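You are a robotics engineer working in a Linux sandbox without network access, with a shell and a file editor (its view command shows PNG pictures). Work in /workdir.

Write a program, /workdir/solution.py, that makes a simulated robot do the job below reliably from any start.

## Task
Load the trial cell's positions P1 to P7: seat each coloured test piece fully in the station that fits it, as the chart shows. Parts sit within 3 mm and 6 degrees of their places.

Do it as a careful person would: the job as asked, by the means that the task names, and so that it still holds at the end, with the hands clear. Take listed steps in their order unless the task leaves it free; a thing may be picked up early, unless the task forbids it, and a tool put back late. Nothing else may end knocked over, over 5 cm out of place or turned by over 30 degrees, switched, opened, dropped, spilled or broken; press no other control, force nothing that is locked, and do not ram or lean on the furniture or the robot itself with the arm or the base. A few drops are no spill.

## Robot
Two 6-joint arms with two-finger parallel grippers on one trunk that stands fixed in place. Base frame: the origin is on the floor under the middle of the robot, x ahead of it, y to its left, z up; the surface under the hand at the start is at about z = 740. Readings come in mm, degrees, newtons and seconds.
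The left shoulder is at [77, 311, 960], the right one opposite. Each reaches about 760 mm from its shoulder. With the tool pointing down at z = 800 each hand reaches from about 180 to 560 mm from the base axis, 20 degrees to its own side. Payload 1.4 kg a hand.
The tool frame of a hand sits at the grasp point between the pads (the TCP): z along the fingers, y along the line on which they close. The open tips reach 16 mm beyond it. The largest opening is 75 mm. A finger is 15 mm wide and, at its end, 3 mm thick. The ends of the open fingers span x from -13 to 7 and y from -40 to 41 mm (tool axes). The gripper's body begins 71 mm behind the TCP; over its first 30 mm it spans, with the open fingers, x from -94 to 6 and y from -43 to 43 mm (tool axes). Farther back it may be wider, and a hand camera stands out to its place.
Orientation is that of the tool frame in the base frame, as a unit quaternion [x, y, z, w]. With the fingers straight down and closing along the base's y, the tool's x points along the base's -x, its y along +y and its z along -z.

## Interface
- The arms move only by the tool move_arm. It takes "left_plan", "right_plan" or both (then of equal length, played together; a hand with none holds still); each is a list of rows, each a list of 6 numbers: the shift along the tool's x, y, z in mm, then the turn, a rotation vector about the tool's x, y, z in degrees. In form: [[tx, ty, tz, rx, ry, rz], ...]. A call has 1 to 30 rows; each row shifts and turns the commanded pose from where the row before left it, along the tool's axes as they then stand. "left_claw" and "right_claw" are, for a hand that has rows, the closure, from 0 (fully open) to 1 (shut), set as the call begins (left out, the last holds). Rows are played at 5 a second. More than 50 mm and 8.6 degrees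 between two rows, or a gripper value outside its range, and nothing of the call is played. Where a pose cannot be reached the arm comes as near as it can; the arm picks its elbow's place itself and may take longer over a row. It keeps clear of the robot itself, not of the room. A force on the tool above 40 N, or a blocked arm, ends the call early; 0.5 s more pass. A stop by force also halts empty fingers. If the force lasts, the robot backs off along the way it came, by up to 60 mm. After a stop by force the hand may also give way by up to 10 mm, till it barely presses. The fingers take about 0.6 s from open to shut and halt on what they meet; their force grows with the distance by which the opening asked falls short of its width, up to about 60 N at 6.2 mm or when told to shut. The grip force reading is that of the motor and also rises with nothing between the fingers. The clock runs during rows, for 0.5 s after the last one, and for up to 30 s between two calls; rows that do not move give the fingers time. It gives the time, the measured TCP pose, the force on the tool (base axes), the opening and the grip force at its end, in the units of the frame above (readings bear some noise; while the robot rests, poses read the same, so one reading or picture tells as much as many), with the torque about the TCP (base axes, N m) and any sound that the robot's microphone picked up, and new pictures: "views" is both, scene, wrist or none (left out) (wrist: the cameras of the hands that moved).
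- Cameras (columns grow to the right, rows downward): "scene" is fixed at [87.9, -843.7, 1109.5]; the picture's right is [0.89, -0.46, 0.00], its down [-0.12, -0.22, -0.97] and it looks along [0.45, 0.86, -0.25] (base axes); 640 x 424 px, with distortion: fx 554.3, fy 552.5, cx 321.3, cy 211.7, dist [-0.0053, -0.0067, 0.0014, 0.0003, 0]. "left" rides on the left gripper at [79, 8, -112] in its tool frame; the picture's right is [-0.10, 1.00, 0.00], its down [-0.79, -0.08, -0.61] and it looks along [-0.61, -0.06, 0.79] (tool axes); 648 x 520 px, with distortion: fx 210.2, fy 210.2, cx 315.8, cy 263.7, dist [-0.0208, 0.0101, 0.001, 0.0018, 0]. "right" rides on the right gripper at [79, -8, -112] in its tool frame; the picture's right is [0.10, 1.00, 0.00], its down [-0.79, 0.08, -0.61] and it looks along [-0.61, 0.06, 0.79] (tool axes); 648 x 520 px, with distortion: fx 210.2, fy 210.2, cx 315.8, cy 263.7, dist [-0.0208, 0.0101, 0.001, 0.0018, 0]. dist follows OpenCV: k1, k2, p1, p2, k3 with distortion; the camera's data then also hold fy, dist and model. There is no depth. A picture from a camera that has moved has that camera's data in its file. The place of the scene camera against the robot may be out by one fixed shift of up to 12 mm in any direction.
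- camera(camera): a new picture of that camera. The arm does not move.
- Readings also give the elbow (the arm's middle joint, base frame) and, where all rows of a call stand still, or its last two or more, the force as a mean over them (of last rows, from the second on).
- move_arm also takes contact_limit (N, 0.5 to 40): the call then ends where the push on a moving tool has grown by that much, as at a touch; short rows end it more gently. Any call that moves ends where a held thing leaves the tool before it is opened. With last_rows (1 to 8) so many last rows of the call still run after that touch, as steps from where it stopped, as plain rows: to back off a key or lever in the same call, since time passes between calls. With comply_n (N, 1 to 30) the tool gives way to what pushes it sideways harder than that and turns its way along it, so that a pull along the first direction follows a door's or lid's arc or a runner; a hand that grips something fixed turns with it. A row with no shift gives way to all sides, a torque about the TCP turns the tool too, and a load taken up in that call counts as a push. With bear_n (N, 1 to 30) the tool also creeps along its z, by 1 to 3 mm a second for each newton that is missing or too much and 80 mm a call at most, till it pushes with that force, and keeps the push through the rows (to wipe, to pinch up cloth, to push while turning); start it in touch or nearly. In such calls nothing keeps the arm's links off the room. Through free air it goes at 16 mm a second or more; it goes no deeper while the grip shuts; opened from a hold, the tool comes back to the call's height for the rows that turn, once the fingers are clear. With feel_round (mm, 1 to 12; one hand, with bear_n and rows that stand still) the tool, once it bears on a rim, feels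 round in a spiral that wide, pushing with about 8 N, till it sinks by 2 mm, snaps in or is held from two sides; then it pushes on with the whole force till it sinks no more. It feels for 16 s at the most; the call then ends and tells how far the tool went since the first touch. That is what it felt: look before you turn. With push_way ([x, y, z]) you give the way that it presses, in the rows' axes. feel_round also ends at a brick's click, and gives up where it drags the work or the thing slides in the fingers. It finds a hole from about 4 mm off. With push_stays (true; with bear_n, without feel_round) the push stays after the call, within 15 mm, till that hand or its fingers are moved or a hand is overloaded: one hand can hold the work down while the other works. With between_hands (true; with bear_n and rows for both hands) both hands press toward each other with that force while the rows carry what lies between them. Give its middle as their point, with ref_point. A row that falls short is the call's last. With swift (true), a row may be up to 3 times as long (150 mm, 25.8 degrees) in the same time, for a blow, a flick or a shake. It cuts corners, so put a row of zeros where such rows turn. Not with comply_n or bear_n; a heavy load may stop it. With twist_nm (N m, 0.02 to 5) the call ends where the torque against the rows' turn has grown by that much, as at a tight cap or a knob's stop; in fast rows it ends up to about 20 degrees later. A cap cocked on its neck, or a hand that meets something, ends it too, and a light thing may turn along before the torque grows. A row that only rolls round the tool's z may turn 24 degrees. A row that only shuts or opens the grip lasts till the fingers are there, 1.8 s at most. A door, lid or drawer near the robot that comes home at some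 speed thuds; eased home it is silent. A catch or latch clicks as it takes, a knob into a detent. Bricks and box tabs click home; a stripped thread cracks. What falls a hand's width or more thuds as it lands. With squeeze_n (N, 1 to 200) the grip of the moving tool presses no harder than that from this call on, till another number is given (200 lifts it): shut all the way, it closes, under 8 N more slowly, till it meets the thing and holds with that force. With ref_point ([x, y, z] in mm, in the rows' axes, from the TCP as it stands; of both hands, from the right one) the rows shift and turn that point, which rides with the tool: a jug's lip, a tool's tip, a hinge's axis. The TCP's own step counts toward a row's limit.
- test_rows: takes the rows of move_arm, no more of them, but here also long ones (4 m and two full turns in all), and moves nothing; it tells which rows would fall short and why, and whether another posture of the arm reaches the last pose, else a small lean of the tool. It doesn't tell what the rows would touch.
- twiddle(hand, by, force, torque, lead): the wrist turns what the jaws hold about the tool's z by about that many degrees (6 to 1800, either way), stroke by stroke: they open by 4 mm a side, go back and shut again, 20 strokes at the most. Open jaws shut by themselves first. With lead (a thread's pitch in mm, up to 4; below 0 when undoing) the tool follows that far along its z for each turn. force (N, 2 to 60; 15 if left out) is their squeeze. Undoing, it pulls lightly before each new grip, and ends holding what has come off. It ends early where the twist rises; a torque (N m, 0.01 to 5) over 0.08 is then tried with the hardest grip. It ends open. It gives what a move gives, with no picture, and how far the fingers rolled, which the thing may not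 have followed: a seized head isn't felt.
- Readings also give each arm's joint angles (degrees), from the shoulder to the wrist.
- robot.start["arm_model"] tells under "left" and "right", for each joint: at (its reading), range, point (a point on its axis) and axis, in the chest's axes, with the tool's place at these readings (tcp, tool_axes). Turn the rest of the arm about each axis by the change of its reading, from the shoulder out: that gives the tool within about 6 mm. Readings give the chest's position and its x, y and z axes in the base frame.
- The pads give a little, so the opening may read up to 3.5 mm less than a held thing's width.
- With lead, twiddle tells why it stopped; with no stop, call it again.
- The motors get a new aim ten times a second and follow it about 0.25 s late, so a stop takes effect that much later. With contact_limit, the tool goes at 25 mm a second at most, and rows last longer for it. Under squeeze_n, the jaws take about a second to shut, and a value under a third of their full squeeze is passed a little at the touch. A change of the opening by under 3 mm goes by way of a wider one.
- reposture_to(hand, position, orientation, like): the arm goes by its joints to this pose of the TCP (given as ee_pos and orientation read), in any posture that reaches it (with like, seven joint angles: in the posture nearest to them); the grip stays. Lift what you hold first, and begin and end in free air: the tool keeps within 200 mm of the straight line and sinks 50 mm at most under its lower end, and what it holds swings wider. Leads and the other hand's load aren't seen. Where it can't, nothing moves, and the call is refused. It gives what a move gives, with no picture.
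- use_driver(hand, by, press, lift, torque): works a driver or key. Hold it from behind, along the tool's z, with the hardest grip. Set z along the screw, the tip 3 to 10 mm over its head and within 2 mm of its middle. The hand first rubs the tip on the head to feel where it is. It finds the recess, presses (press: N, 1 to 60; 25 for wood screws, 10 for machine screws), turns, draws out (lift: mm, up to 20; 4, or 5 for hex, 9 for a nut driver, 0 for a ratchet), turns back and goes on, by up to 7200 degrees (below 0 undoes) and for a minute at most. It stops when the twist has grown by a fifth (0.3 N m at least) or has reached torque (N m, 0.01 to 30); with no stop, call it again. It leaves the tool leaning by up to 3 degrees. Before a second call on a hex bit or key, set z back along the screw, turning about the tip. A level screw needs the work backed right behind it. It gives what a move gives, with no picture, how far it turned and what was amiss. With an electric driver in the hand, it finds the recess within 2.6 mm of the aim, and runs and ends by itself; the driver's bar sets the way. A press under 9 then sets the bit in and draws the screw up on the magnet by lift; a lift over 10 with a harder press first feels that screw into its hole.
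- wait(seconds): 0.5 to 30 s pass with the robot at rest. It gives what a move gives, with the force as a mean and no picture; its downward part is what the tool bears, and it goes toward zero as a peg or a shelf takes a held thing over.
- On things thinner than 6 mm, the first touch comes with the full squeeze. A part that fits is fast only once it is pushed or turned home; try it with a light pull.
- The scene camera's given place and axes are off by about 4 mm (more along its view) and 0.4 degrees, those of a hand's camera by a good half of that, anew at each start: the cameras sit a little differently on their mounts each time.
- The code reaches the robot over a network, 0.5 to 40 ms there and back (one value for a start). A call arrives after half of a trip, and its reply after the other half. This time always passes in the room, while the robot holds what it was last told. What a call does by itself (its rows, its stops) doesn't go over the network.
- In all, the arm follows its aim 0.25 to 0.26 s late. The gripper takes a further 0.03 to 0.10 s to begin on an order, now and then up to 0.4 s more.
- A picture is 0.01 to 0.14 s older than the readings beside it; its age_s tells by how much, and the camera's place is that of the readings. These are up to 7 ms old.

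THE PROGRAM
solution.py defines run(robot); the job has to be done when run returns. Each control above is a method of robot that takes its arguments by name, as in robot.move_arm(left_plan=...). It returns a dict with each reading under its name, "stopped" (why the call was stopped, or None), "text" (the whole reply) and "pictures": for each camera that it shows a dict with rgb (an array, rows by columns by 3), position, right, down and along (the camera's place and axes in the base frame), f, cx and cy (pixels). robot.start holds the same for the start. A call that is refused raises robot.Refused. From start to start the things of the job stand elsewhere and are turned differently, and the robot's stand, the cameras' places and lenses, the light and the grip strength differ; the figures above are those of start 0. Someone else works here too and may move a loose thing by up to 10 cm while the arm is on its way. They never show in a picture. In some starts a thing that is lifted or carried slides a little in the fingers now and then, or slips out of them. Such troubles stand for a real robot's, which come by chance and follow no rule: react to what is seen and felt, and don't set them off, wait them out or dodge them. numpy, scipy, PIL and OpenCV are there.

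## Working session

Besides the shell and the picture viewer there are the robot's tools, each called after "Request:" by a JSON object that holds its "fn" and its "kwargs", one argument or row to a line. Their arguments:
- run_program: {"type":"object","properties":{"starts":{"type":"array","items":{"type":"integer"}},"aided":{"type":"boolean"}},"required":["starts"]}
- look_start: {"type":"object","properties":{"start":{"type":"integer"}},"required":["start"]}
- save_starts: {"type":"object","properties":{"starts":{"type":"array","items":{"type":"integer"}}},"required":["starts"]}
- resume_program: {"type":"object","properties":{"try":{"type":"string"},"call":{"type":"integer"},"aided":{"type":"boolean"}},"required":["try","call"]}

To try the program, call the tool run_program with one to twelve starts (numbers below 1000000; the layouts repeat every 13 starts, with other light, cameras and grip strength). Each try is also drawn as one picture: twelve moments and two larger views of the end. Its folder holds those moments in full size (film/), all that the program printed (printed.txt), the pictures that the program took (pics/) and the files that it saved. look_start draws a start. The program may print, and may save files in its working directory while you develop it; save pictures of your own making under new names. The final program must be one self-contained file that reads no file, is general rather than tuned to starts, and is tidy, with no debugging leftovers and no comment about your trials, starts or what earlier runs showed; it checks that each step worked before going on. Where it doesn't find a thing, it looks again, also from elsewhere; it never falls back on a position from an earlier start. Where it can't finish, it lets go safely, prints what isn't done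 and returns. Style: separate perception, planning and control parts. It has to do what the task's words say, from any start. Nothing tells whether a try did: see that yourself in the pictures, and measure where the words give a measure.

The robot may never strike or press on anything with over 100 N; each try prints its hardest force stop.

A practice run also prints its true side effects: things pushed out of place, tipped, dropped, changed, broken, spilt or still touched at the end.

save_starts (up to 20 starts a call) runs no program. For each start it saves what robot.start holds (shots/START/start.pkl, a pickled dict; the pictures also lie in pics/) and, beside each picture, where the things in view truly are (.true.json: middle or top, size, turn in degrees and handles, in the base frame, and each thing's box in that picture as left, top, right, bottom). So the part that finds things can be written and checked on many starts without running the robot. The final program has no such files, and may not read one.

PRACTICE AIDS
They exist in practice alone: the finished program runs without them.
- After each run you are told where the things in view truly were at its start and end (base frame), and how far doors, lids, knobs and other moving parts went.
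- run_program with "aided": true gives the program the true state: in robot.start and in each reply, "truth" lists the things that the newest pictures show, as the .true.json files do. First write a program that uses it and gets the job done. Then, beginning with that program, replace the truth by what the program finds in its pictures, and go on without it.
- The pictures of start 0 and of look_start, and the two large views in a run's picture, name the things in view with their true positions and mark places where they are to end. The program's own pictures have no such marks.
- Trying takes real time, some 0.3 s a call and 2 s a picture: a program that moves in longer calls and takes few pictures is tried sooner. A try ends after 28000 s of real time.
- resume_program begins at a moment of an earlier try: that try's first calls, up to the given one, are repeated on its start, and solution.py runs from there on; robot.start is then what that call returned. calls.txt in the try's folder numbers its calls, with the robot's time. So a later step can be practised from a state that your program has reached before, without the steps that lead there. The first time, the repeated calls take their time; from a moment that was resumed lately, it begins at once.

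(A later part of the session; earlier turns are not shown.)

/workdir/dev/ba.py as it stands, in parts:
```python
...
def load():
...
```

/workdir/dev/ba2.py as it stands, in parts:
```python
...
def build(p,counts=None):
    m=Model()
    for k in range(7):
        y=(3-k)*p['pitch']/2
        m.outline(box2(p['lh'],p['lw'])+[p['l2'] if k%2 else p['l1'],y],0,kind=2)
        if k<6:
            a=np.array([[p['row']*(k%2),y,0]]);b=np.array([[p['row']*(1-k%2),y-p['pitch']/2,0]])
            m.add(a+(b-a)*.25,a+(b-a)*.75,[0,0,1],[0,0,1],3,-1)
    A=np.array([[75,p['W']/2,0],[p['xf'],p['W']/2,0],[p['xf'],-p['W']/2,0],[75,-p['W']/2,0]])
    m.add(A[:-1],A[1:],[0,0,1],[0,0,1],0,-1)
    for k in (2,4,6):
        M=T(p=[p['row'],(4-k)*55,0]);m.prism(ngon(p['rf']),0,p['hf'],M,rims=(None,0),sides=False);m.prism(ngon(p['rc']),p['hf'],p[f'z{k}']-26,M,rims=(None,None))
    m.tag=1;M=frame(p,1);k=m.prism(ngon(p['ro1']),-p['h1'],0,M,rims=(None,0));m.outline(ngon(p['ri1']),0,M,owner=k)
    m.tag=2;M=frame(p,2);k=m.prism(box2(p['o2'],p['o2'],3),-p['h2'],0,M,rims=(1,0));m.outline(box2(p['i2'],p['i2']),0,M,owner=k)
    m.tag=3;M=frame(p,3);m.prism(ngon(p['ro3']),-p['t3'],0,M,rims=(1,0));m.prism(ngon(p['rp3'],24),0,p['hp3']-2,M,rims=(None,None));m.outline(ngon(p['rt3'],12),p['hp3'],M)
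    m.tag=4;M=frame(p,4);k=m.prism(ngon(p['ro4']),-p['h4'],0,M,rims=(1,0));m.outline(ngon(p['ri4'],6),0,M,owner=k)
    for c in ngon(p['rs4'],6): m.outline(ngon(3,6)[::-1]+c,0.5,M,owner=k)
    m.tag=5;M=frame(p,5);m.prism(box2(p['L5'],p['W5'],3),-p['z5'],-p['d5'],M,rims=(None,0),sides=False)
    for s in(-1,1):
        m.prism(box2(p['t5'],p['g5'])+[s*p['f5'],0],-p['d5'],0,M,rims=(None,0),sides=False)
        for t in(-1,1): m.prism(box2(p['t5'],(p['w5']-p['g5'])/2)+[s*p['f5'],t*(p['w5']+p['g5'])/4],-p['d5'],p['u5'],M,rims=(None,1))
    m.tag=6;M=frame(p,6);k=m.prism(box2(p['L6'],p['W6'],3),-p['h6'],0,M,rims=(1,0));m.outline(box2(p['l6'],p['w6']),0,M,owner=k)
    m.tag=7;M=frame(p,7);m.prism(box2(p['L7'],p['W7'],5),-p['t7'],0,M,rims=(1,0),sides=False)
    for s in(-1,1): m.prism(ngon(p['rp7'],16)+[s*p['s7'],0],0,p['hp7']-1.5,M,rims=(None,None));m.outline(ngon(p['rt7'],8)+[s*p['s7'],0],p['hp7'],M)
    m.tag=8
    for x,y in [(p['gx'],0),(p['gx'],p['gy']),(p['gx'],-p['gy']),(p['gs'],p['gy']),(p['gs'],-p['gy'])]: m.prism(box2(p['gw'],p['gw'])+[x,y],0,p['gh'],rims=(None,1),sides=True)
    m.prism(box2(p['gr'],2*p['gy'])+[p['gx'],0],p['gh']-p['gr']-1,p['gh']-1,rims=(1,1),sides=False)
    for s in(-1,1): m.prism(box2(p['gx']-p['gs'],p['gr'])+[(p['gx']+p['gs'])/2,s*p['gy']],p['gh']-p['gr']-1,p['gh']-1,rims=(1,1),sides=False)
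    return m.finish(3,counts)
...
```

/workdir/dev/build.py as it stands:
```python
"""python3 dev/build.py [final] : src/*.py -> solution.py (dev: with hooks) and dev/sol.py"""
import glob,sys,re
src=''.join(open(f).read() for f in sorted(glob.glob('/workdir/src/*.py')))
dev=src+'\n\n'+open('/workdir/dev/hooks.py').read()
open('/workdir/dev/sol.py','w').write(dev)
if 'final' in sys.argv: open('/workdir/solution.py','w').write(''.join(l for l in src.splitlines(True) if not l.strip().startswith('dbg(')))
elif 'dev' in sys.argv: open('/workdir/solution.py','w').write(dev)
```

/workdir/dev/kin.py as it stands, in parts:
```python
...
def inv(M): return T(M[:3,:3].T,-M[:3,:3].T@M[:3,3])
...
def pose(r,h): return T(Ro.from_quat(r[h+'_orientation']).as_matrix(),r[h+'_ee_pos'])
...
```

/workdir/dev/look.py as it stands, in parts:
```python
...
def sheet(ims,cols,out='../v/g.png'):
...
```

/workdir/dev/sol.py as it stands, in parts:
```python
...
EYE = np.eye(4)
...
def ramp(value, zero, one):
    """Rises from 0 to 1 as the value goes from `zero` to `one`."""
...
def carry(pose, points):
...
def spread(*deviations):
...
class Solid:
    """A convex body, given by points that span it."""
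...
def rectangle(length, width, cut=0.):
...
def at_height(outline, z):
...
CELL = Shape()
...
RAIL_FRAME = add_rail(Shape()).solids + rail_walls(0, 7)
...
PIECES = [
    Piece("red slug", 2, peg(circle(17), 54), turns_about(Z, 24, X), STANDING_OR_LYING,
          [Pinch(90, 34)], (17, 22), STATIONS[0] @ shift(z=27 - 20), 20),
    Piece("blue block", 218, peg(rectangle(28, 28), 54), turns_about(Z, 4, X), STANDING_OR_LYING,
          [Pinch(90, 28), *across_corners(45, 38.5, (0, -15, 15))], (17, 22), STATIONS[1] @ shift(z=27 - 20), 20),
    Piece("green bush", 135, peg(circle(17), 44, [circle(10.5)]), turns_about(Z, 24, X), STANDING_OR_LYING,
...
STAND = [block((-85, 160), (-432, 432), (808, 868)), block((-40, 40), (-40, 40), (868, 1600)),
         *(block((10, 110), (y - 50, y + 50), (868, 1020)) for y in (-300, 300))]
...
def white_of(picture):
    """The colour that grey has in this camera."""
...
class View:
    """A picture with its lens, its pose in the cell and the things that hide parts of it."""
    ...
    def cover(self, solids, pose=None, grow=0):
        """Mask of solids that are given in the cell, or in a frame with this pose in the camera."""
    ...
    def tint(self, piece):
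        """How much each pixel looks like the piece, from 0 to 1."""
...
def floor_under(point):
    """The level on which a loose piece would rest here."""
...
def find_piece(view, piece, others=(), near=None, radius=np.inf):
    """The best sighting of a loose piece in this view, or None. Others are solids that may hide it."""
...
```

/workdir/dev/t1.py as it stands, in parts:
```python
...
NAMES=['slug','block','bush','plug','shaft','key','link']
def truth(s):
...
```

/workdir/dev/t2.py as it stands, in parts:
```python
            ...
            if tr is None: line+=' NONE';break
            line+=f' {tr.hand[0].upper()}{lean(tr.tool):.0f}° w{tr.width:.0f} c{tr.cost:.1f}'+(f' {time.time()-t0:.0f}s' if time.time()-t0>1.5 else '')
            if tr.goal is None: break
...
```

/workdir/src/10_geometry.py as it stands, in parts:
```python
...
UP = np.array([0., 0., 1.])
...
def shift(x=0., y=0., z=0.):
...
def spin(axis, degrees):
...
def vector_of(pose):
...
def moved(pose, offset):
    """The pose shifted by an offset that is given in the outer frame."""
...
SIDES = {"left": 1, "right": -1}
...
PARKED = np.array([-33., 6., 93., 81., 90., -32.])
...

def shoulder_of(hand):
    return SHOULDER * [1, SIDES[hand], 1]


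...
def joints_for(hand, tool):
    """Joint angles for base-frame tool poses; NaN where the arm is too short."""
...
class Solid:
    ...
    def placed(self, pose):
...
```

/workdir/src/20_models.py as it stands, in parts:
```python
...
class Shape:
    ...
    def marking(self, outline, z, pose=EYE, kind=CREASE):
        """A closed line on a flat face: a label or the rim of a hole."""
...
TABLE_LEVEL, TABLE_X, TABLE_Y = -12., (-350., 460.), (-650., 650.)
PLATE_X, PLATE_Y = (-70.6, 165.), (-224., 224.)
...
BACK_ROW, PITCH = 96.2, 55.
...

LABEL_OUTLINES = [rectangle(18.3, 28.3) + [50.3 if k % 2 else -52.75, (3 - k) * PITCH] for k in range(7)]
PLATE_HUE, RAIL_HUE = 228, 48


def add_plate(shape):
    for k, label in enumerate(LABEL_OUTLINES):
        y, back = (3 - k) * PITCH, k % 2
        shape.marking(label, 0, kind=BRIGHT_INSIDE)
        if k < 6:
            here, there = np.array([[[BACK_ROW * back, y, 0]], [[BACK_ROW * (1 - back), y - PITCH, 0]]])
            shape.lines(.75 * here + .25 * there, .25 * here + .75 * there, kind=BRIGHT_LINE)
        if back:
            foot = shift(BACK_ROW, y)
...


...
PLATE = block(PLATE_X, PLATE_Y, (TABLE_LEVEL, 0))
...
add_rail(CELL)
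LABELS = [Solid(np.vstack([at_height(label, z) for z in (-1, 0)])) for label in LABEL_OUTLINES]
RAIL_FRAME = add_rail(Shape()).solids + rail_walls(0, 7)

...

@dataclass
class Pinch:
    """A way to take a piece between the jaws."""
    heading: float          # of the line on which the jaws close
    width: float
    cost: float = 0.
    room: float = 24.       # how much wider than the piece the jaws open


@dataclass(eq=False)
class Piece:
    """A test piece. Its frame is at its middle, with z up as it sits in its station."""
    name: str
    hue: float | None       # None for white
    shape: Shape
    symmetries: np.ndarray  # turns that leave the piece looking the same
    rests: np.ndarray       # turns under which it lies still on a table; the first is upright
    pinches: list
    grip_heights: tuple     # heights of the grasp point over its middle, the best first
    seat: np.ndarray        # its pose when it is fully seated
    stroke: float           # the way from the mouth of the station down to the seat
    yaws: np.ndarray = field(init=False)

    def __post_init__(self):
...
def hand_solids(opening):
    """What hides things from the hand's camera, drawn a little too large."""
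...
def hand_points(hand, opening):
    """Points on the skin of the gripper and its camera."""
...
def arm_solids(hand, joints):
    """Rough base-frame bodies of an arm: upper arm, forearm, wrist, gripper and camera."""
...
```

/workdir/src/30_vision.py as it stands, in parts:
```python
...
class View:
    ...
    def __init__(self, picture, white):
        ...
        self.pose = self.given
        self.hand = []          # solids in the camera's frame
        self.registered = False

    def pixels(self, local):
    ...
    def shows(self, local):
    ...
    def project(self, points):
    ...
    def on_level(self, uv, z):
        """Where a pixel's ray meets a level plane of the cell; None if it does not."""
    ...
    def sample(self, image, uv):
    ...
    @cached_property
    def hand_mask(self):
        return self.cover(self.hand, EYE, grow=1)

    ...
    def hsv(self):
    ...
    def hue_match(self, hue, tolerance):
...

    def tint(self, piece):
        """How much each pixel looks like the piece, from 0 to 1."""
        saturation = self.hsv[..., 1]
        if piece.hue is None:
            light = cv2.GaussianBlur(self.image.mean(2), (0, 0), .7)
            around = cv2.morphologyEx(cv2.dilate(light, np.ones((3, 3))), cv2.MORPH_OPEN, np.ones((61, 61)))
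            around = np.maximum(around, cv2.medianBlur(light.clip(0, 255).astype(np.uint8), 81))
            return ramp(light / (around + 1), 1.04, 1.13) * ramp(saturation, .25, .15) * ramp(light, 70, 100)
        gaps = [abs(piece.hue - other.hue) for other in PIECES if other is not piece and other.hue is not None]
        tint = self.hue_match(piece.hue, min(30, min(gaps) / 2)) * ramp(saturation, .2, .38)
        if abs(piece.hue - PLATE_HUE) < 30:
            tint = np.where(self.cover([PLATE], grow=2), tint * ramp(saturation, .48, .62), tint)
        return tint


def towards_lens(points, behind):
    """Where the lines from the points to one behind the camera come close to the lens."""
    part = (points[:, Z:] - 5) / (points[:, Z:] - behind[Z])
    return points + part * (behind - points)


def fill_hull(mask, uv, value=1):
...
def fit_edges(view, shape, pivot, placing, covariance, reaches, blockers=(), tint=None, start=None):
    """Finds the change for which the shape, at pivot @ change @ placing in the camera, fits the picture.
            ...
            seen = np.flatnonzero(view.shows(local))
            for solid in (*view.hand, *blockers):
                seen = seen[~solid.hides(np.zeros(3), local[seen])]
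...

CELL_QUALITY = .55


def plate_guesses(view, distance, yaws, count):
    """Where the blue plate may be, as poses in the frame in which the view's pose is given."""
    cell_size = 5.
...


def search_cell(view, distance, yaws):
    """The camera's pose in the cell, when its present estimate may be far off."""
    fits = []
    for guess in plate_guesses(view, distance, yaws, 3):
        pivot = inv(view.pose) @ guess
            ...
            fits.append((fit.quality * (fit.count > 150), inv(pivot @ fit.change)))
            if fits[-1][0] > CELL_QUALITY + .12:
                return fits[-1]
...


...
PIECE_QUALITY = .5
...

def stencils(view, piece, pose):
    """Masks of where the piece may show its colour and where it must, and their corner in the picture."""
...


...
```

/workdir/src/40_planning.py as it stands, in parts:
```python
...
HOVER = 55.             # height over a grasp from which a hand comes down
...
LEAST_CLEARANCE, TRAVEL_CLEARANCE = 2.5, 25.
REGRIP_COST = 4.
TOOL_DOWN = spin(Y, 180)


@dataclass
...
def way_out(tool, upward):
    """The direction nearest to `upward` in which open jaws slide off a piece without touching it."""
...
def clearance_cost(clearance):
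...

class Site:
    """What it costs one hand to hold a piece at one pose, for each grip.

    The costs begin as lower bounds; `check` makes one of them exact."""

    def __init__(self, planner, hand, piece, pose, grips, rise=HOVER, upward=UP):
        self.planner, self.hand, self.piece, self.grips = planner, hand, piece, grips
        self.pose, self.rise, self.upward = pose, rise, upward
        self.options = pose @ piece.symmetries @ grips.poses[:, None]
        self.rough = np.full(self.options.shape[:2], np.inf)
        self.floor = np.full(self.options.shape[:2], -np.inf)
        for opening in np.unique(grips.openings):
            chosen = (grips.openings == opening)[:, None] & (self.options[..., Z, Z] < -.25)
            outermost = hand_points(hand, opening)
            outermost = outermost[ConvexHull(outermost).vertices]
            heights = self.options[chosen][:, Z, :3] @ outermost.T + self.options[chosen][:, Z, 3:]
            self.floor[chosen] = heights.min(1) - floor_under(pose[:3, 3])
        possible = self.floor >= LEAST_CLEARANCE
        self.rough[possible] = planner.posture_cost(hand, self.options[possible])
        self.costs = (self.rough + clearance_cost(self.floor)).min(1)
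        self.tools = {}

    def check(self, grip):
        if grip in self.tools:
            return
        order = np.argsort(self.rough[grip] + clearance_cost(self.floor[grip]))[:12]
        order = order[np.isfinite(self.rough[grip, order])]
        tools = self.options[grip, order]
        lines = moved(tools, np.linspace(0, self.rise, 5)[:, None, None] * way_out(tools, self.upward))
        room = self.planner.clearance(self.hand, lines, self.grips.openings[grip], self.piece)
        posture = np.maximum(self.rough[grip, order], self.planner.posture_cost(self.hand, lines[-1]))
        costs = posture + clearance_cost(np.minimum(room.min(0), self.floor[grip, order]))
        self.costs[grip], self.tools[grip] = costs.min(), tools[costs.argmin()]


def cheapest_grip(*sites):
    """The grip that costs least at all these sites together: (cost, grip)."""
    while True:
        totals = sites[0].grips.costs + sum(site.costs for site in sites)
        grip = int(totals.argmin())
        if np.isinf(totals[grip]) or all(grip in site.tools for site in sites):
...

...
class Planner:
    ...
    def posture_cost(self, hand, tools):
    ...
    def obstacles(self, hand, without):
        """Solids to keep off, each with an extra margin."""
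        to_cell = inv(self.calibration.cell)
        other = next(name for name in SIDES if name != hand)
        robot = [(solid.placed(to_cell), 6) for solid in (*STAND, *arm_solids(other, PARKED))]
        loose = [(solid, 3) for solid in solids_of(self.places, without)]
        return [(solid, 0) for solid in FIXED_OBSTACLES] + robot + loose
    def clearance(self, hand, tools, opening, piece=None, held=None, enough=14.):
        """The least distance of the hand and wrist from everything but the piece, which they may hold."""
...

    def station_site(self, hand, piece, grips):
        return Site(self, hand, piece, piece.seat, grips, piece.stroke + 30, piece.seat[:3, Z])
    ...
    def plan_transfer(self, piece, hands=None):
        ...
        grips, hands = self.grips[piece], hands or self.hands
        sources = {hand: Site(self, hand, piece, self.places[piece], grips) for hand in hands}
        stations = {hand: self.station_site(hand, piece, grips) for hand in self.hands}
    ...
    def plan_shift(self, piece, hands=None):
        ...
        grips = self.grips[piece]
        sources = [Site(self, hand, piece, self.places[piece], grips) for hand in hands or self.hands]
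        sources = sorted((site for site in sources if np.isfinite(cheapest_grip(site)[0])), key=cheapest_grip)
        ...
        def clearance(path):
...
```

```bash
cd /workdir/src; python3 - <<'E'
p='/workdir/src/40_planning.py';s=open(p).read()
a=s.index('class Site:');b=s.index('def cheapest_grip')
s=s[:a]+'''class Site:
    """What it costs one hand to hold a piece at one pose, for each grip.

    The costs begin as lower bounds; `check` makes one of them exact. With rocks, the jaws may meet
    the piece askew by these angles, as they straighten it when they close."""

    def __init__(self, planner, hand, piece, pose, grips, rise=HOVER, upward=UP, rocks=(0,)):
        self.planner, self.hand, self.piece, self.grips = planner, hand, piece, grips
        self.rise, self.upward = rise, upward
        square = pose @ piece.symmetries @ grips.poses[:, None]
        self.options = np.concatenate([square @ spin(X, rock) for rock in rocks], 1)
        self.floor = np.full(self.options.shape[:2], -np.inf)
        for opening in np.unique(grips.openings):
            chosen = (grips.openings == opening)[:, None] & (self.options[..., Z, Z] < -.25)
            skin = hand_points(hand, opening)
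            rows = self.options[chosen][:, Z]
            heights = rows[:, :3] @ skin[ConvexHull(skin).vertices].T + rows[:, 3:]
            self.floor[chosen] = heights.min(1) - floor_under(pose[:3, 3])
        possible = self.floor >= LEAST_CLEARANCE
        self.askew = np.repeat(np.abs(rocks) / 1.5, len(piece.symmetries))
        self.posture = np.full(self.floor.shape, np.inf)
        self.posture[possible] = planner.posture_cost(hand, self.options[possible])
        self.bounds = self.posture + self.askew + clearance_cost(self.floor)
        self.costs = self.bounds.min(1)
        self.tools = {}

    def check(self, grip):
        if grip in self.tools:
            return
        order = np.argsort(self.bounds[grip])[:12]
        order = order[np.isfinite(self.bounds[grip, order])]
        tools = self.options[grip, order]
        lines = moved(tools, np.linspace(0, self.rise, 5)[:, None, None] * way_out(tools, self.upward))
        room = self.planner.clearance(self.hand, lines, self.grips.openings[grip], self.piece)
        posture = np.maximum(self.posture[grip, order], self.planner.posture_cost(self.hand, lines[-1]))
        costs = posture + self.askew[order] + clearance_cost(np.minimum(room.min(0), self.floor[grip, order]))
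        self.costs[grip], self.tools[grip] = costs.min(), tools[costs.argmin()]


'''+s[b:]
s=s.replace('''    def station_site(self''','''    def pick_site(self, hand, piece):
        return Site(self, hand, piece, self.places[piece], self.grips[piece], rocks=(0, -6, 6, -12, 12))

    def station_site(self''')
s=s.replace("sources = {hand: Site(self, hand, piece, self.places[piece], grips) for hand in hands}","sources = {hand: self.pick_site(hand, piece) for hand in hands}")
s=s.replace("sources = [Site(self, hand, piece, self.places[piece], grips) for hand in hands or self.hands]","sources = [self.pick_site(hand, piece) for hand in hands or self.hands]")
s=s.replace('''        to_cell = inv(self.calibration.cell)
        other = next(name for name in SIDES if name != hand)
        robot = [(solid.placed(to_cell), 6) for solid in (*STAND, *arm_solids(other, PARKED))]
''','''        to_cell = inv(self.calibration.cell)
        robot = [(solid.placed(to_cell), 6) for solid in (*STAND, *PARKED_ARMS[other_hand(hand)])]
''')
s=s.replace("TOOL_DOWN = spin(Y, 180)\n","TOOL_DOWN = spin(Y, 180)\nPARKED_ARMS = {hand: arm_solids(hand, PARKED) for hand in SIDES}\n")
open(p,'w').write(s)
p='/workdir/src/10_geometry.py';s=open(p).read()
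s=s.replace('''def shoulder_of(hand):''','''def other_hand(hand):
    return "left" if hand == "right" else "right"


def shoulder_of(hand):''')
open(p,'w').write(s)
E
cd ../dev; python3 build.py; sed -i "s/w{tr.width:.0f} c/w{tr.width:.0f} r{np.degrees(np.arcsin(tr.tool[2,1])):.0f} c/" t2.py; export OPENBLAS_NUM_THREADS=1; (python3 t2.py 0 7 > /tmp/a.txt 2>&1 & python3 t2.py 7 13 > /tmp/b.txt 2>&1; wait); cat /tmp/a.txt /tmp/b.txt | sed -E 's/\| (slug|bush|plug)[^|]*//g; s/ r-?0//g'
cat > t3.py <<'E'
from t1 import *
from look import sheet
V={}
for k in (0,17): V.update(pickle.load(open(f't1_{k}.pkl','rb')))
for s in range(int(sys.argv[1]),int(sys.argv[2])):
    d=pickle.load(open(f'../shots/{s}/start.pkl','rb'));th=truth(s)
    if V[s]['scene'][1]<.6: continue
    F=View(d['pictures']['scene'],1).given@inv(V[s]['scene'][0]);F=shift(F[0,3],F[1,3],752)@spin(Z,vector_of(F)[5])
    for c in ('scene','left','right'):
        if V[s][c][1]<.6: continue
        p=d['pictures'][c];v=View(p,white_of(p));v.pose=V[s][c][0]
        if c!='scene': v.hand=[x.placed(inv(V[s][c][2])) for x in hand_solids(75)]
        others=[x.placed(inv(F)) for x in STAND+[y for h in SIDES if h!=c for y in arm_solids(h,joints_for(h,kin.pose(d,h)))]]
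        vis={t['name'].split()[-1] for t in json.load(open(f'../shots/{s}/pics/000_{c}.true.json'))['things'] if 'box' in t}
        t0=time.time();line=f'{s:2} {c[0]}'
        for pc,n in zip(PIECES,NAMES):
            r=find_piece(v,pc,others)
            if r is None: line+=f" | {n[:3]} {'MISS' if n in vis else '-   '}      ";continue
            M=F@r.pose;e=norm(M[:2,3]-th[n]['centre'][:2]);per=360/(pc.symmetries[:,2,2]>.99).sum();ey=(np.degrees(np.arctan2(M[1,0],M[0,0]))-th[n]['yaw']+per/2)%per-per/2
            line+=f" | {n[:3]} {r.score:.2f} {e:2.0f} {ey*(per>20):2.0f}"+('!' if e>25 else '')+('L' if M[2,2]<.9 else '')
        print(line,f'{time.time()-t0:.1f}',flush=True)
E
(python3 t3.py 0 7 > /tmp/a.txt 2>&1 & python3 t3.py 7 15 > /tmp/b.txt 2>&1; wait); cat /tmp/a.txt /tmp/b.txt
```

```text
0: | block R65° w28 c6.5 | shaft L10° w30 c4.4 | key L45° w16 c12.3 >[-220.    0.] R55° w44 c4.5 | link R15° w24 c2.0
1: | block R60° w28 c14.8 >[-220.   80.] L60° w38 c8.1 | shaft L30° w30 c5.1 | key L60° w44 c23.9 >[-260.   40.] R55° w44 c5.0 | link R30° w24 c3.3
2: | block R45° w28 c1.9 | shaft L25° w30 c5.0 | key L30° w16 c10.3 6s >[-220.   40.] R30° w44 c4.0 | link R25° w64 c11.5
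3: | block R15° w28 c10.2 >[-260. -160.] L65° w28 c6.1 | shaft L10° w30 c5.3 | key L10° w16 c14.2 2s >[-260.   40.] R65° w44 c10.2 | link R35° w24 c3.0
4: | block R10° w28 c0.6 | shaft R40° w30 c3.9 | key R15° w44 c3.1 | link R20° w24 c3.0
5: | block R55° w28 c4.4 | shaft L30° w30 c3.1 | key L55° w44 c4.0 | link R10° w24 c2.0
6: | block R65° w28 r-3 c11.6 | shaft L10° w30 c4.4 | key L60° w44 c7.2 | link R25° w24 c2.5
7: | block R45° w28 c2.1 | shaft L25° w30 c5.1 | key L35° w44 c11.6 >[-220.   80.] R30° w44 c3.6 | link R5° w24 c1.8
8: | block R60° w28 c3.3 | shaft L20° w30 c4.7 | key L15° w16 c8.7 >[-220.   40.] R55° w44 c4.5 | link R15° w24 c2.1
9: | block R50° w28 c2.2 | shaft R0° w30 c5.5 2s | key R55° w44 c4.2 | link R35° w24 c3.1
10: | block R55° w28 r-3 c12.0 2s | shaft L30° w30 c2.7 | key L55° w44 c4.3 | link R5° w24 c2.1
11: | block R10° w28 c5.7 >[-220. -160.] L35° w28 c1.6 | shaft L15° w30 c2.0 | key L35° w44 c4.2 | link R15° w24 c2.1
12: | block R65° w28 c6.5 | shaft L25° w30 c2.4 | key L55° w44 c4.5 | link R10° w24 c2.1
 0 s | slu 0.89 10 -0 | blo 0.98 11  2 | bus 0.91  8  0 | plu 0.88  9 -0 | sha 0.87 10  2 | key 0.83  8 -48 | lin MISS       0.4
 0 r | slu 0.90  8  0 | blo MISS       | bus 0.64  9 -0 | plu 0.96 11 -3 | sha 0.80 10 -2 | key -          | lin 0.73  8 -1 0.4
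 1 s | slu 0.84 31  0!L | blo 0.95  9  2 | bus 0.87  9 -0 | plu 0.92  8 -18 | sha 0.75  8 -4 | key 0.94  6  1 | lin MISS       0.4
 1 l | slu -          | blo 0.86  9  3 | bus 0.99  7  0 | plu 0.92  8  2 | sha 0.84  5 -15 | key MISS       | lin 0.81  8  0 0.4
 1 r | slu 0.88  8 -0 | blo -          | bus -          | plu 0.82 25  1!L | sha 0.92  9 -0 | key 0.77  7 38L | lin 0.63 30 -12! 0.4
 2 s | slu 0.94  9 -0 | blo 0.95 10  0 | bus 0.90 10  0 | plu 0.97 10  3 | sha 0.89 10  1 | key 0.96 10  2 | lin 0.83  9 -1 0.4
 2 l | slu 0.83 10 -0 | blo 0.97  9  3 | bus -          | plu 0.86 10  5 | sha 0.89  9 -1 | key -          | lin MISS       0.4
 3 s | slu 0.91  8  0 | blo 0.87 10  4 | bus 0.78  8 -0 | plu 0.86  8 12 | sha 0.83  7  1 | key 0.87  6 -0 | lin 0.79  8  0 0.4
 3 r | slu 0.84 12  0 | blo 0.86 12  7 | bus 0.78 11 -0 | plu 0.71 13 -4 | sha 0.88  9 -1 | key -          | lin MISS       0.4
 4 s | slu 1.00 14  0 | blo 0.94 10  1 | bus 0.91 10  0 | plu 0.87 14  6 | sha 0.68 13 -21 | key 0.91 13 -1 | lin MISS       0.4
 4 l | slu 0.96 11 -0 | blo -          | bus -          | plu 0.97 13  3 | sha 0.87 12  1 | key 0.91 12  2 | lin -          0.4
 4 r | slu 0.96 11 -0 | blo 0.92  9  2 | bus 0.89 10  0 | plu -          | sha 0.79 26 -47! | key 0.96 29 -62! | lin MISS       0.4
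 5 s | slu 0.93 12 -0 | blo 0.82 10 42 | bus 0.81 14  0 | plu 0.81 12 -4 | sha 0.94 12 -0 | key 0.86 11  1 | lin 0.78 18 -3L 0.4
 5 l | slu 1.00 11 -0 | blo 0.90 14 -2 | bus MISS       | plu 0.85 11 -24 | sha 0.78 11 -2 | key 0.85 11 -3 | lin 0.63 590 77!L 0.4
 5 r | slu 1.03 17 -0 | blo -          | bus 0.79 15  0 | plu 0.95 13 -3 | sha 0.83 14 -1 | key 0.90 16 -2 | lin 0.79 16  1 0.4
 6 s | slu 0.94  5 -0 | blo 0.92  8  3 | bus -          | plu 0.94  6  2 | sha -          | key 0.89  5 -2 | lin 0.91  7 -0 0.3
 6 r | slu 0.83  5 -0 | blo MISS       | bus 0.85  8 -0 | plu 0.87  6  2 | sha 0.87  7 -1 | key 0.77  3 -11 | lin -          0.4
 7 s | slu 0.98  3 -0 | blo 0.91  4 -4 | bus MISS       | plu 0.85  2  5 | sha 0.91  3 -0 | key 0.83  3  1 | lin 0.85  4  1 0.4
 7 l | slu 0.88  3  0 | blo MISS       | bus 0.79  7 -0L | plu -          | sha 0.91  3  0 | key -          | lin 0.84  3  4 0.3
 8 s | slu 0.80 13 -0 | blo 0.95  9  1 | bus 0.91  9 -0 | plu 0.98 11 -4 | sha 0.93 10  2 | key 0.74 80  8!L | lin 0.95 10  0 0.4
 8 l | slu -          | blo MISS       | bus MISS       | plu 0.81  9 -8 | sha 0.90 10 -0 | key 0.89 10  0 | lin MISS       0.3
 8 r | slu 0.90  9 -0 | blo 1.02  9  0 | bus 0.90  9  0 | plu 1.02  9 -2 | sha MISS       | key 0.89  8  1 | lin MISS       0.4
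 9 s | slu 0.95 10 -0 | blo 0.93  8 -1 | bus 0.91  6  0 | plu MISS       | sha 0.89  8  0 | key 0.83 10  3 | lin 0.81  8  2 0.4
 9 l | slu 0.96  9  0 | blo 0.89  4 -2 | bus 0.77 20 -0L | plu 0.95 12 -5 | sha 0.83  8  1 | key 0.86 11  1 | lin MISS       0.4
 9 r | slu 0.88 14 -0 | blo 0.98 13 -4 | bus -          | plu 0.82 10 -4 | sha 0.95  7 -0 | key -          | lin MISS       0.3
10 s | slu 0.97 11  0 | blo 0.84 13 -0 | bus 0.78 12 -0 | plu 0.90 10  0 | sha 0.85 10 -1 | key -          | lin MISS       0.4
10 l | slu -          | blo MISS       | bus 0.86 13 -0 | plu 0.84 11 -19 | sha 0.95 11  0 | key 0.93  9 -3 | lin 0.72 309 82! 0.4
10 r | slu 0.94  8 -0 | blo -          | bus -          | plu 0.94 11 -3 | sha MISS       | key -          | lin 0.85 12 -1 0.3
11 s | slu 0.94  4  0 | blo MISS       | bus 1.00  4 -0 | plu 0.93  3  1 | sha 0.85  3  3 | key 0.99  3 -1 | lin MISS       0.4
11 l | slu MISS       | blo 0.90  2 -1 | bus MISS       | plu 1.01  2  1 | sha 0.95  3  1 | key 0.89  2  0 | lin MISS       0.4
11 r | slu 0.95  2 -0 | blo 0.96  1  4 | bus 0.88  2  0 | plu 0.81 13 -7L | sha 0.93  3  0 | key 0.95  3 -1 | lin MISS       0.4
12 s | slu 0.87  2  0 | blo 0.86  2 -4 | bus MISS       | plu 0.91  3 -5 | sha 0.91  2  1 | key 0.84  3 -2 | lin 0.61 275 -75! 0.4
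12 l | slu 0.97  3  0 | blo 0.88  1 -2 | bus 0.78  2 -0 | plu 0.96  3 -1 | sha 0.87  1  0 | key 0.88  2  0 | lin 0.74 399  5! 0.4
12 r | slu 0.76 39 -0!L | blo 0.95  1 -2 | bus 0.83  1 -0 | plu 0.94  2 -0 | sha -          | key -          | lin 0.69 10 26 0.4
14 s | slu 0.84 11 -0 | blo 0.96  5  1 | bus 0.92  7  0 | plu 0.89 11 -11 | sha 0.92  9  0 | key 0.87 20 -28 | lin MISS       0.5
14 l | slu -          | blo 0.84  5 14 | bus 0.83 14  0L | plu 0.90 10 -0 | sha 0.91  8 -2 | key MISS       | lin 0.82  7  1 0.6
14 r | slu 0.84  8  0 | blo -          | bus -          | plu MISS       | sha 0.95  7  0 | key 0.86  4 68L | lin 0.64 16 -3L 0.6
```

```bash
cd /workdir/dev; cat > t4.py <<'E'
from t1 import *
from look import sheet
V={}
for k in (0,17): V.update(pickle.load(open(f't1_{k}.pkl','rb')))
def getview(s,c):
    d=pickle.load(open(f'../shots/{s}/start.pkl','rb'))
    F=View(d['pictures']['scene'],1).given@inv(V[s]['scene'][0]);F=shift(F[0,3],F[1,3],752)@spin(Z,vector_of(F)[5])
    p=d['pictures'][c];v=View(p,white_of(p));v.pose=V[s][c][0]
    if c!='scene': v.hand=[x.placed(inv(V[s][c][2])) for x in hand_solids(75)]
    others=[x.placed(inv(F)) for x in STAND+[y for h in SIDES if h!=c for y in arm_solids(h,joints_for(h,kin.pose(d,h)))]]
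    return v,others,F
if __name__=='__main__':
  ims=[]
  for s,c in [(0,'scene'),(1,'scene'),(4,'scene'),(4,'right'),(10,'scene'),(11,'left'),(9,'right'),(12,'left')]:
    v,others,F=getview(s,c);t=v.tint(PIECES[6]);hid=v.hand_mask|v.cover([*CELL.solids,*RAIL_FRAME,*others],grow=1)
    im=v.image.clip(0,255).astype(np.uint8).copy();im[...,0]=np.maximum(im[...,0],t*255);im[...,1]=im[...,1]*(1-t);im[...,2][hid]=160
    ims.append(cv2.resize(im,(480,380)))
  sheet(ims,4)
E
python3 t4.py
```

```text
(no output)
```

View /workdir/v/g.png

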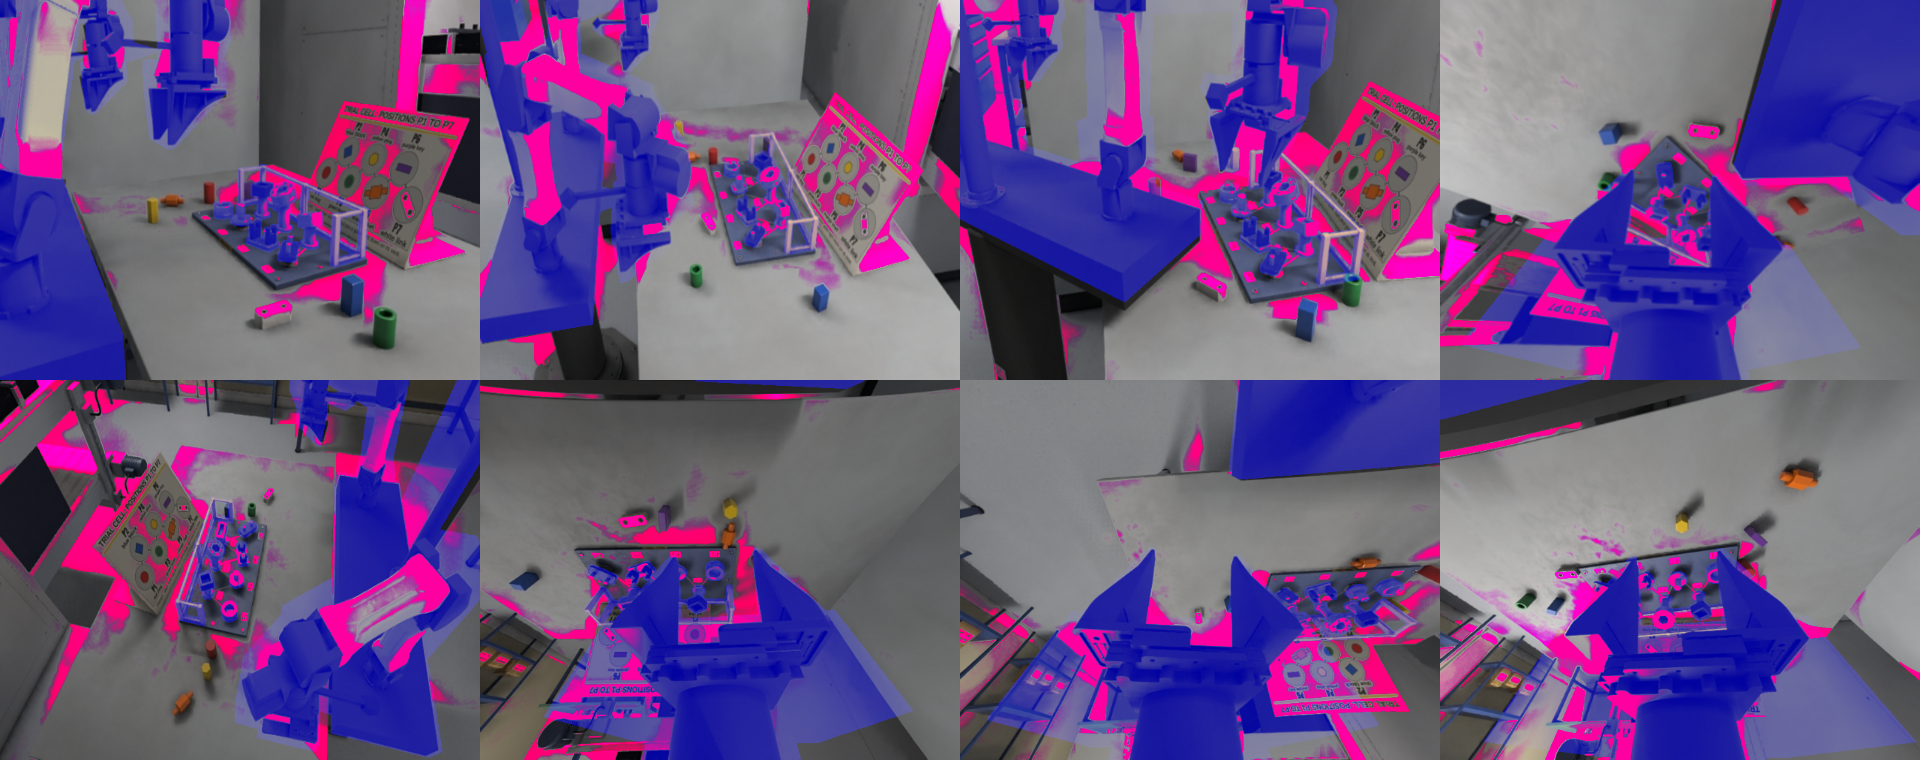

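```bash
cd /workdir/src; python3 - <<'E'
p='/workdir/src/30_vision.py';s=open(p).read()
a=s.index('    def tint(self, piece):');b=s.index('def towards_lens')
s=s[:a]+'''    def tint(self, piece):
        """How much each pixel has the piece's colour, from 0 to 1; None for the white piece."""
        if piece.hue is None:
            return None
        saturation = self.hsv[..., 1]
        gaps = [abs(piece.hue - other.hue) for other in PIECES if other is not piece and other.hue is not None]
        tint = self.hue_match(piece.hue, min(30, min(gaps) / 2)) * ramp(saturation, .2, .38)
        if abs(piece.hue - PLATE_HUE) < 30:
            tint = np.where(self.cover([PLATE], grow=2), tint * ramp(saturation, .48, .62), tint)
        return tint

    def level_map(self, image, xs, ys, z):
        """The image as it would lie on a level plane of the cell, and which of that is in view."""
        x, y = np.meshgrid(xs, ys, indexing="ij")
        local = carry(inv(self.pose), np.stack([x, y, np.full_like(x, z)], -1))
        return self.sample(image.astype(np.float32), self.pixels(local)), self.shows(local)


'''+s[b:]
a=s.index('def plate_guesses');b=s.index('def search_cell')
s=s[:a]+'''def plate_guesses(views, distance, yaws, count):
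    """Where the blue plate may be, as poses in the frame in which the views' poses are given."""
    step, half = 5., 300.
    axis = np.arange(-distance - half, distance + half + 1, step)
    evidence = np.zeros((len(axis), len(axis)), np.float32)
    for view in views:
        blue = view.hue_match(PLATE_HUE, 30) * ramp(view.hsv[..., 1], .14, .26)
        flat, shown = view.level_map((blue - .25) * ~view.robot_mask, axis, axis, 0.)
        evidence += flat * shown
    x, y = np.meshgrid(*[np.arange(-half, half + 1, step)] * 2, indexing="ij")
    guesses = []
    for yaw in yaws:
        cos, sin = spin(Z, yaw)[:2, X]
        u, v = x * cos + y * sin, y * cos - x * sin
        beyond = np.maximum(np.maximum(PLATE_X[0] - u, u - PLATE_X[1]), np.abs(v) - PLATE_Y[1])
        template = np.select([beyond < 0, beyond < 30], [1, -1.5]).astype(np.float32)
        score = cv2.matchTemplate(evidence, template, cv2.TM_CCORR)
        i, j = np.unravel_index(score.argmax(), score.shape)
        guesses.append((score[i, j], shift(axis[i] + half, axis[j] + half) @ spin(Z, yaw)))
    return [pose for _, pose in sorted(guesses, key=lambda guess: -guess[0])[:count]]


'''+s[b:]
s=s.replace("plate_guesses(view, distance, yaws, 3)","plate_guesses([view], distance, yaws, 3)")
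s=s.replace("CELL_QUALITY = .55","CELL_QUALITY = .6").replace("CELL_QUALITY + .12","CELL_QUALITY + .1")
s=s.replace("self.hand = []          # solids in the camera's frame","self.robot = []         # the robot's own solids, in the camera's frame")
s=s.replace('''    def hand_mask(self):
        return self.cover(self.hand, EYE, grow=1)''','''    def robot_mask(self):
        return self.cover(self.robot, EYE, grow=1)''').replace("(*view.hand, *blockers)","(*view.robot, *blockers)")
a=s.index('def stencils');
s=s[:a]+'''def stencil(view, piece, pose):
    """A mask of the piece's outline, and its corner in the picture."""
    outlines = [view.project(carry(pose, solid.corners)) for solid in piece.shape.solids]
    corner = np.floor(np.vstack(outlines).min(0))
    mask = np.zeros(np.clip(np.vstack(outlines).max(0) - corner + 2, 2, 400).astype(int)[::-1], np.float32)
    for outline in outlines:
        fill_hull(mask, outline - corner)
    return mask, corner


def colour_patches(view, piece, tint, area):
    """Places within the area where the picture has about a piece's worth of its colour."""
    patches = cv2.morphologyEx((tint > .5).astype(np.uint8), cv2.MORPH_OPEN, np.ones((2, 2)))
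    _, _, sizes, middles = cv2.connectedComponentsWithStats(cv2.morphologyEx(patches, cv2.MORPH_CLOSE, np.ones((3, 3))))
    places = []
    for size, uv in zip(sizes[1:, cv2.CC_STAT_AREA], middles[1:]):
        place = view.on_level(uv, TABLE_LEVEL + 22) if size > 15 else None
        if place is not None and on_table(*place[:2]) and (area[0] < place[:2]).all() and (place[:2] < area[1]).all():
            share = size / stencil(view, piece, resting(piece, EYE, *place[:2]))[0].sum().clip(1)
            if .15 < share < 3.5:
                places.append((abs(np.log(share)), place))
    return [place for _, place in sorted(places, key=lambda entry: entry[0])[:3]]


def coloured_guesses(view, piece, tint, hidden, area):
    """Resting poses of a coloured piece, each with how well its outline covers the colour."""
    if abs(piece.hue - RAIL_HUE) < 30:
        tint = tint * ~view.cover(RAIL_FRAME, grow=2)
    turns = [spin(Z, yaw) @ rest for k, rest in enumerate(piece.rests)
             for yaw in (np.arange(0, 180, 15.) if k else piece.yaws)]
    for middle in colour_patches(view, piece, tint, area):
        span = int(90 * view.focal[0] / max(carry(inv(view.pose), middle[None])[0, Z], 60)) + 6
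        origin = np.round(view.project(middle[None])[0]) - span
        window = np.stack(np.meshgrid(*[np.arange(2 * span)] * 2), -1) + origin
        inside = (window >= 0).all(-1) & (window < view.size).all(-1)
        colour, bare = (view.sample(image.astype(np.float32), window) * inside for image in (tint, (1 - tint) * ~hidden))
        guesses = []
        for turn in turns:
            pose = resting(piece, turn, *middle[:2])
            mask, corner = stencil(view, piece, pose)
            if max(mask.shape) >= 2 * span:
                continue
            hits, misses = (cv2.matchTemplate(image, mask, cv2.TM_CCORR) for image in (colour, bare))
            row, column = np.unravel_index((hits - .7 * misses).argmax(), hits.shape)
            near = colour[max(row - 6, 0):row + mask.shape[0] + 6, max(column - 6, 0):column + mask.shape[1] + 6]
            place = view.on_level(view.project(pose[None, :3, 3])[0] + origin + [column, row] - corner, pose[Z, 3])
            if place is not None:
                overlap = hits[row, column] / max(near.sum() + misses[row, column], .6 * mask.sum())
                guesses.append((overlap, resting(piece, turn, *place[:2])))
        yield from sorted(guesses, key=lambda guess: -guess[0])[:5]


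def white_guesses(view, piece, hidden, area):
    """Resting poses of the link: its top is brighter than all round it, with two dark holes if upright."""
    step, border = 2., 20
    xs, ys = (np.arange(low - border * step, high + border * step, step) for low, high in area.T)
    x, y = np.meshgrid(xs[border:-border], ys[border:-border], indexing="ij")
    brightness = np.where(hidden, np.nan, view.image.min(2) + 10)
    guesses = []
    for floor in (TABLE_LEVEL, 0.):
        light, shown = view.level_map(brightness, xs, ys, floor + 23)
        light = np.log(np.where(shown, light, np.nan))
        possible = on_table(x, y) & (floor_under(x, y) == floor)
        for yaw in np.arange(0, 180, 10.) if possible.any() else ():
            def at(*points):
                offsets = border + np.round(np.array(points) @ spin(Z, yaw)[:2, :2].T / step).astype(int)
                return np.array([light[i:i + x.shape[0], j:j + x.shape[1]] for i, j in offsets])

            def darker(points, contrast):
                return np.nan_to_num(np.clip((face - at(*points)) / contrast, -1, 1), nan=.3)

            face = at((0, 0), (7, 5), (7, -5), (-7, 5), (-7, -5)).min(0)
            ring = darker([(u, v) for u in (-22, 0, 22) for v in (-17, 17)] + [(-38, 0), (38, 0)], .1).mean(0)
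            upright = .55 * ring + .45 * darker([(-19, 0), (19, 0)], .3).min(0)
            lying = .9 * ring - darker([(-26, 0), (-17, 0), (17, 0), (26, 0)], .15).max(0).clip(0)
            for rest, score in zip(piece.rests, (upright, lying)):
                score = cv2.blur(np.where(possible & np.isfinite(face), score, 0).astype(np.float32), (2, 2))
                best = np.unravel_index(score.argmax(), score.shape)
                guesses.append((score[best], resting(piece, spin(Z, yaw) @ rest, x[best], y[best])))
    return sorted(guesses, key=lambda guess: -guess[0])[:5]


def refine_piece(view, piece, pose, covariance, reaches, others, tint, start=None):
    """Fits a piece that is near this pose in the cell; the covariance is in the cell's axes."""
    to_camera, middle = inv(view.pose), shift(*pose[:3, 3])
    near = [solid for solid in (*CELL.solids, *others) if norm(solid.middle - pose[:3, 3]) < solid.radius + 200]
    fit = fit_edges(view, piece.shape, to_camera @ middle, inv(middle) @ pose, covariance, reaches,
                    [solid.placed(to_camera) for solid in near], tint, start)
    return middle @ fit.change @ inv(middle) @ pose, fit


def find_piece(view, piece, others=(), near=None, radius=130.):
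    """The best sighting of a loose piece in this view, or None. Others are solids that may hide it."""
    area = np.array([TABLE_X, TABLE_Y]).T if near is None else np.array([near[:2] - radius, near[:2] + radius])
    tint = view.tint(piece)
    hidden = view.robot_mask | view.cover([*CELL.solids, *RAIL_FRAME, *others], grow=1)
    guesses = white_guesses(view, piece, hidden, area) if tint is None else coloured_guesses(view, piece, tint, hidden, area)
    sightings = []
    for likeness, guess in guesses:
        if likeness > .5:
            pose, fit = refine_piece(view, piece, guess, spread(8, 8, 1, .3, .3, 12), (5, 4, 3, 2, 2), others, tint)
            grain = norm(pose[:3, 3] - view.pose[:3, 3]) / view.focal[0]
            doubt = .06 * grain * (pose[Z, Z] < .9)
            if fit.quality > PIECE_QUALITY:
                sightings.append(Sighting(pose, (likeness + fit.quality) / 2 - doubt, grain))
    return max(sightings, key=lambda sighting: sighting.score, default=None)
'''
a=s.index('@dataclass\nclass Sighting');b=s.index('def stencil')
s=s[:a]+'''@dataclass
class Sighting:
    pose: np.ndarray
    score: float
    grain: float    # mm per pixel


def floor_under(x, y):
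    """The level on which a loose piece would rest here."""
    return np.where((PLATE_X[0] < x) & (x < PLATE_X[1]) & (np.abs(y) < PLATE_Y[1]), 0., TABLE_LEVEL)


def on_table(x, y):
    """Whether a loose piece may be here: on the table and not in the chart."""
    return (TABLE_X[0] < x) & (x < TABLE_X[1]) & (np.abs(y) < TABLE_Y[1]) & ((x < 230) | (np.abs(y) > 380))


def resting(piece, turn, x, y):
    """The pose of a piece that lies at this place under this turn."""
    return shift(x, y, floor_under(x, y) - carry(turn, piece.shape.corners)[:, Z].min()) @ turn


'''+s[b:]
open(p,'w').write(s)
p='/workdir/src/40_planning.py';s=open(p).read()
s=s.replace("floor_under(pose[:3, 3])","floor_under(*pose[:2, 3])");open(p,'w').write(s)
p='/workdir/src/20_models.py';s=open(p).read()
s=s.replace("LABELS = [Solid(np.vstack([at_height(label, z) for z in (-1, 0)])) for label in LABEL_OUTLINES]\n","")
s=s.replace("LABEL_OUTLINES = [rectangle(18.3, 28.3) + [50.3 if k % 2 else -52.75, (3 - k) * PITCH] for k in range(7)]\n","")
s=s.replace("for k, label in enumerate(LABEL_OUTLINES):","for k in range(7):").replace("shape.marking(label, 0, kind","shape.marking(rectangle(18.3, 28.3) + [50.3 if back else -52.75, y], 0, kind")
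s=s.replace("]\n\n\nPLATE_HUE","]\nPLATE_HUE")
open(p,'w').write(s)
E
cd ../dev; python3 build.py; sed -i 's/\.hand=/.robot=/' t1.py t3.py t4.py; sed -i 's/for pc,n in zip(PIECES,NAMES):/for pc,n in list(zip(PIECES,NAMES))[int(sys.argv[3]):]:/' t3.py; export OPENBLAS_NUM_THREADS=1; (python3 t3.py 0 16 6 > /tmp/a.txt 2>&1 & python3 t3.py 16 33 6 > /tmp/b.txt 2>&1; wait); cat /tmp/a.txt /tmp/b.txt | paste - - - - 
```

```text
 0 s | lin 0.92  8 -1 1.2	 0 r | lin 0.80  8 -1 1.2	 1 s | lin 0.92  7 -0 1.1	 1 l | lin 0.91  8  0 1.1
 1 r | lin 0.88  6 -0 1.2	 2 s | lin 0.90  9 -1 1.3	 2 l | lin MISS       1.2	 3 s | lin 0.93  8  0 1.2
 3 r | lin 0.93  9 -0 1.2	 4 s | lin 0.94 12 -0 1.2	 4 l | lin -          1.2	 4 r | lin 0.85 12 -1 1.2
 5 s | lin 0.91 15 -1 1.2	 5 l | lin -          1.1	 5 r | lin 0.85 16  1 1.2	 6 s | lin 0.96  7 -0 1.2
 6 r | lin -          1.2	 7 s | lin 0.91  4  1 1.2	 7 l | lin MISS       1.2	 8 s | lin 0.97 10  0 1.2
 8 l | lin MISS       1.2	 8 r | lin 0.98 10  0 1.3	 9 s | lin 0.88  8  2 1.2	 9 l | lin MISS       1.2
 9 r | lin MISS       1.2	10 s | lin 0.96 13 -0 1.2	10 l | lin -          1.2	10 r | lin 0.95 12 -1 1.1
11 s | lin MISS       1.2	11 l | lin 0.93  2  0 1.2	11 r | lin 0.92  3 -0 1.2	12 s | lin 0.74 386 -44! 1.2
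12 l | lin 0.90  1 -0 1.2	12 r | lin MISS       1.2	14 s | lin 0.90  8  0 1.5	14 l | lin 0.88  7  1 1.4
14 r | lin 0.91  8 -1 1.3	15 s | lin 0.96  5 -1 1.1	15 l | lin MISS       1.1	15 r | lin MISS       1.1
16 s | lin 0.93  1  0 1.5	16 l | lin MISS       1.5	16 r | lin 0.94  1 -0 1.1	17 s | lin 0.71 258 18! 1.1
17 l | lin -          1.2	17 r | lin 0.88  6 -1 1.2	18 s | lin 0.70 304 23! 1.2	18 r | lin 0.85  7  1 1.1
19 s | lin 0.96  8 -0 1.1	19 l | lin 0.90  8 -0 1.2	20 s | lin 0.96  4  2 1.1	20 l | lin MISS       1.2
20 r | lin 0.95  2  0 1.2	21 s | lin 0.75 103 82! 1.2	21 r | lin 0.98  2  0 1.1	22 s | lin 0.93  6  0 1.2
22 l | lin MISS       1.2	22 r | lin -          1.2	23 s | lin 0.76 210 19! 1.1	23 l | lin MISS       1.1
23 r | lin 0.93  8 -1 1.3	24 s | lin 0.91  7 -1 1.4	24 l | lin 0.86  7  0 1.2	24 r | lin 0.92  8 -0 1.2
25 s | lin 0.89  5  1 1.2	25 l | lin 0.91  5  1 1.2	25 r | lin 0.91  6  0 1.1	26 s | lin MISS       1.2
26 r | lin MISS       1.2	27 s | lin 0.97  6 -0 1.2	27 l | lin 0.88  9  0 1.2	27 r | lin 0.89  6 -1 1.1
28 s | lin 0.96  2 -1 1.2	28 l | lin MISS       1.3	28 r | lin MISS       1.2	29 s | lin 0.94  7  0 1.4
29 r | lin 0.92  8 -0 1.2	32 s | lin 0.97  6 -0 1.1	32 l | lin 0.91  5  1 1.1	32 r | lin -          1.3
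```

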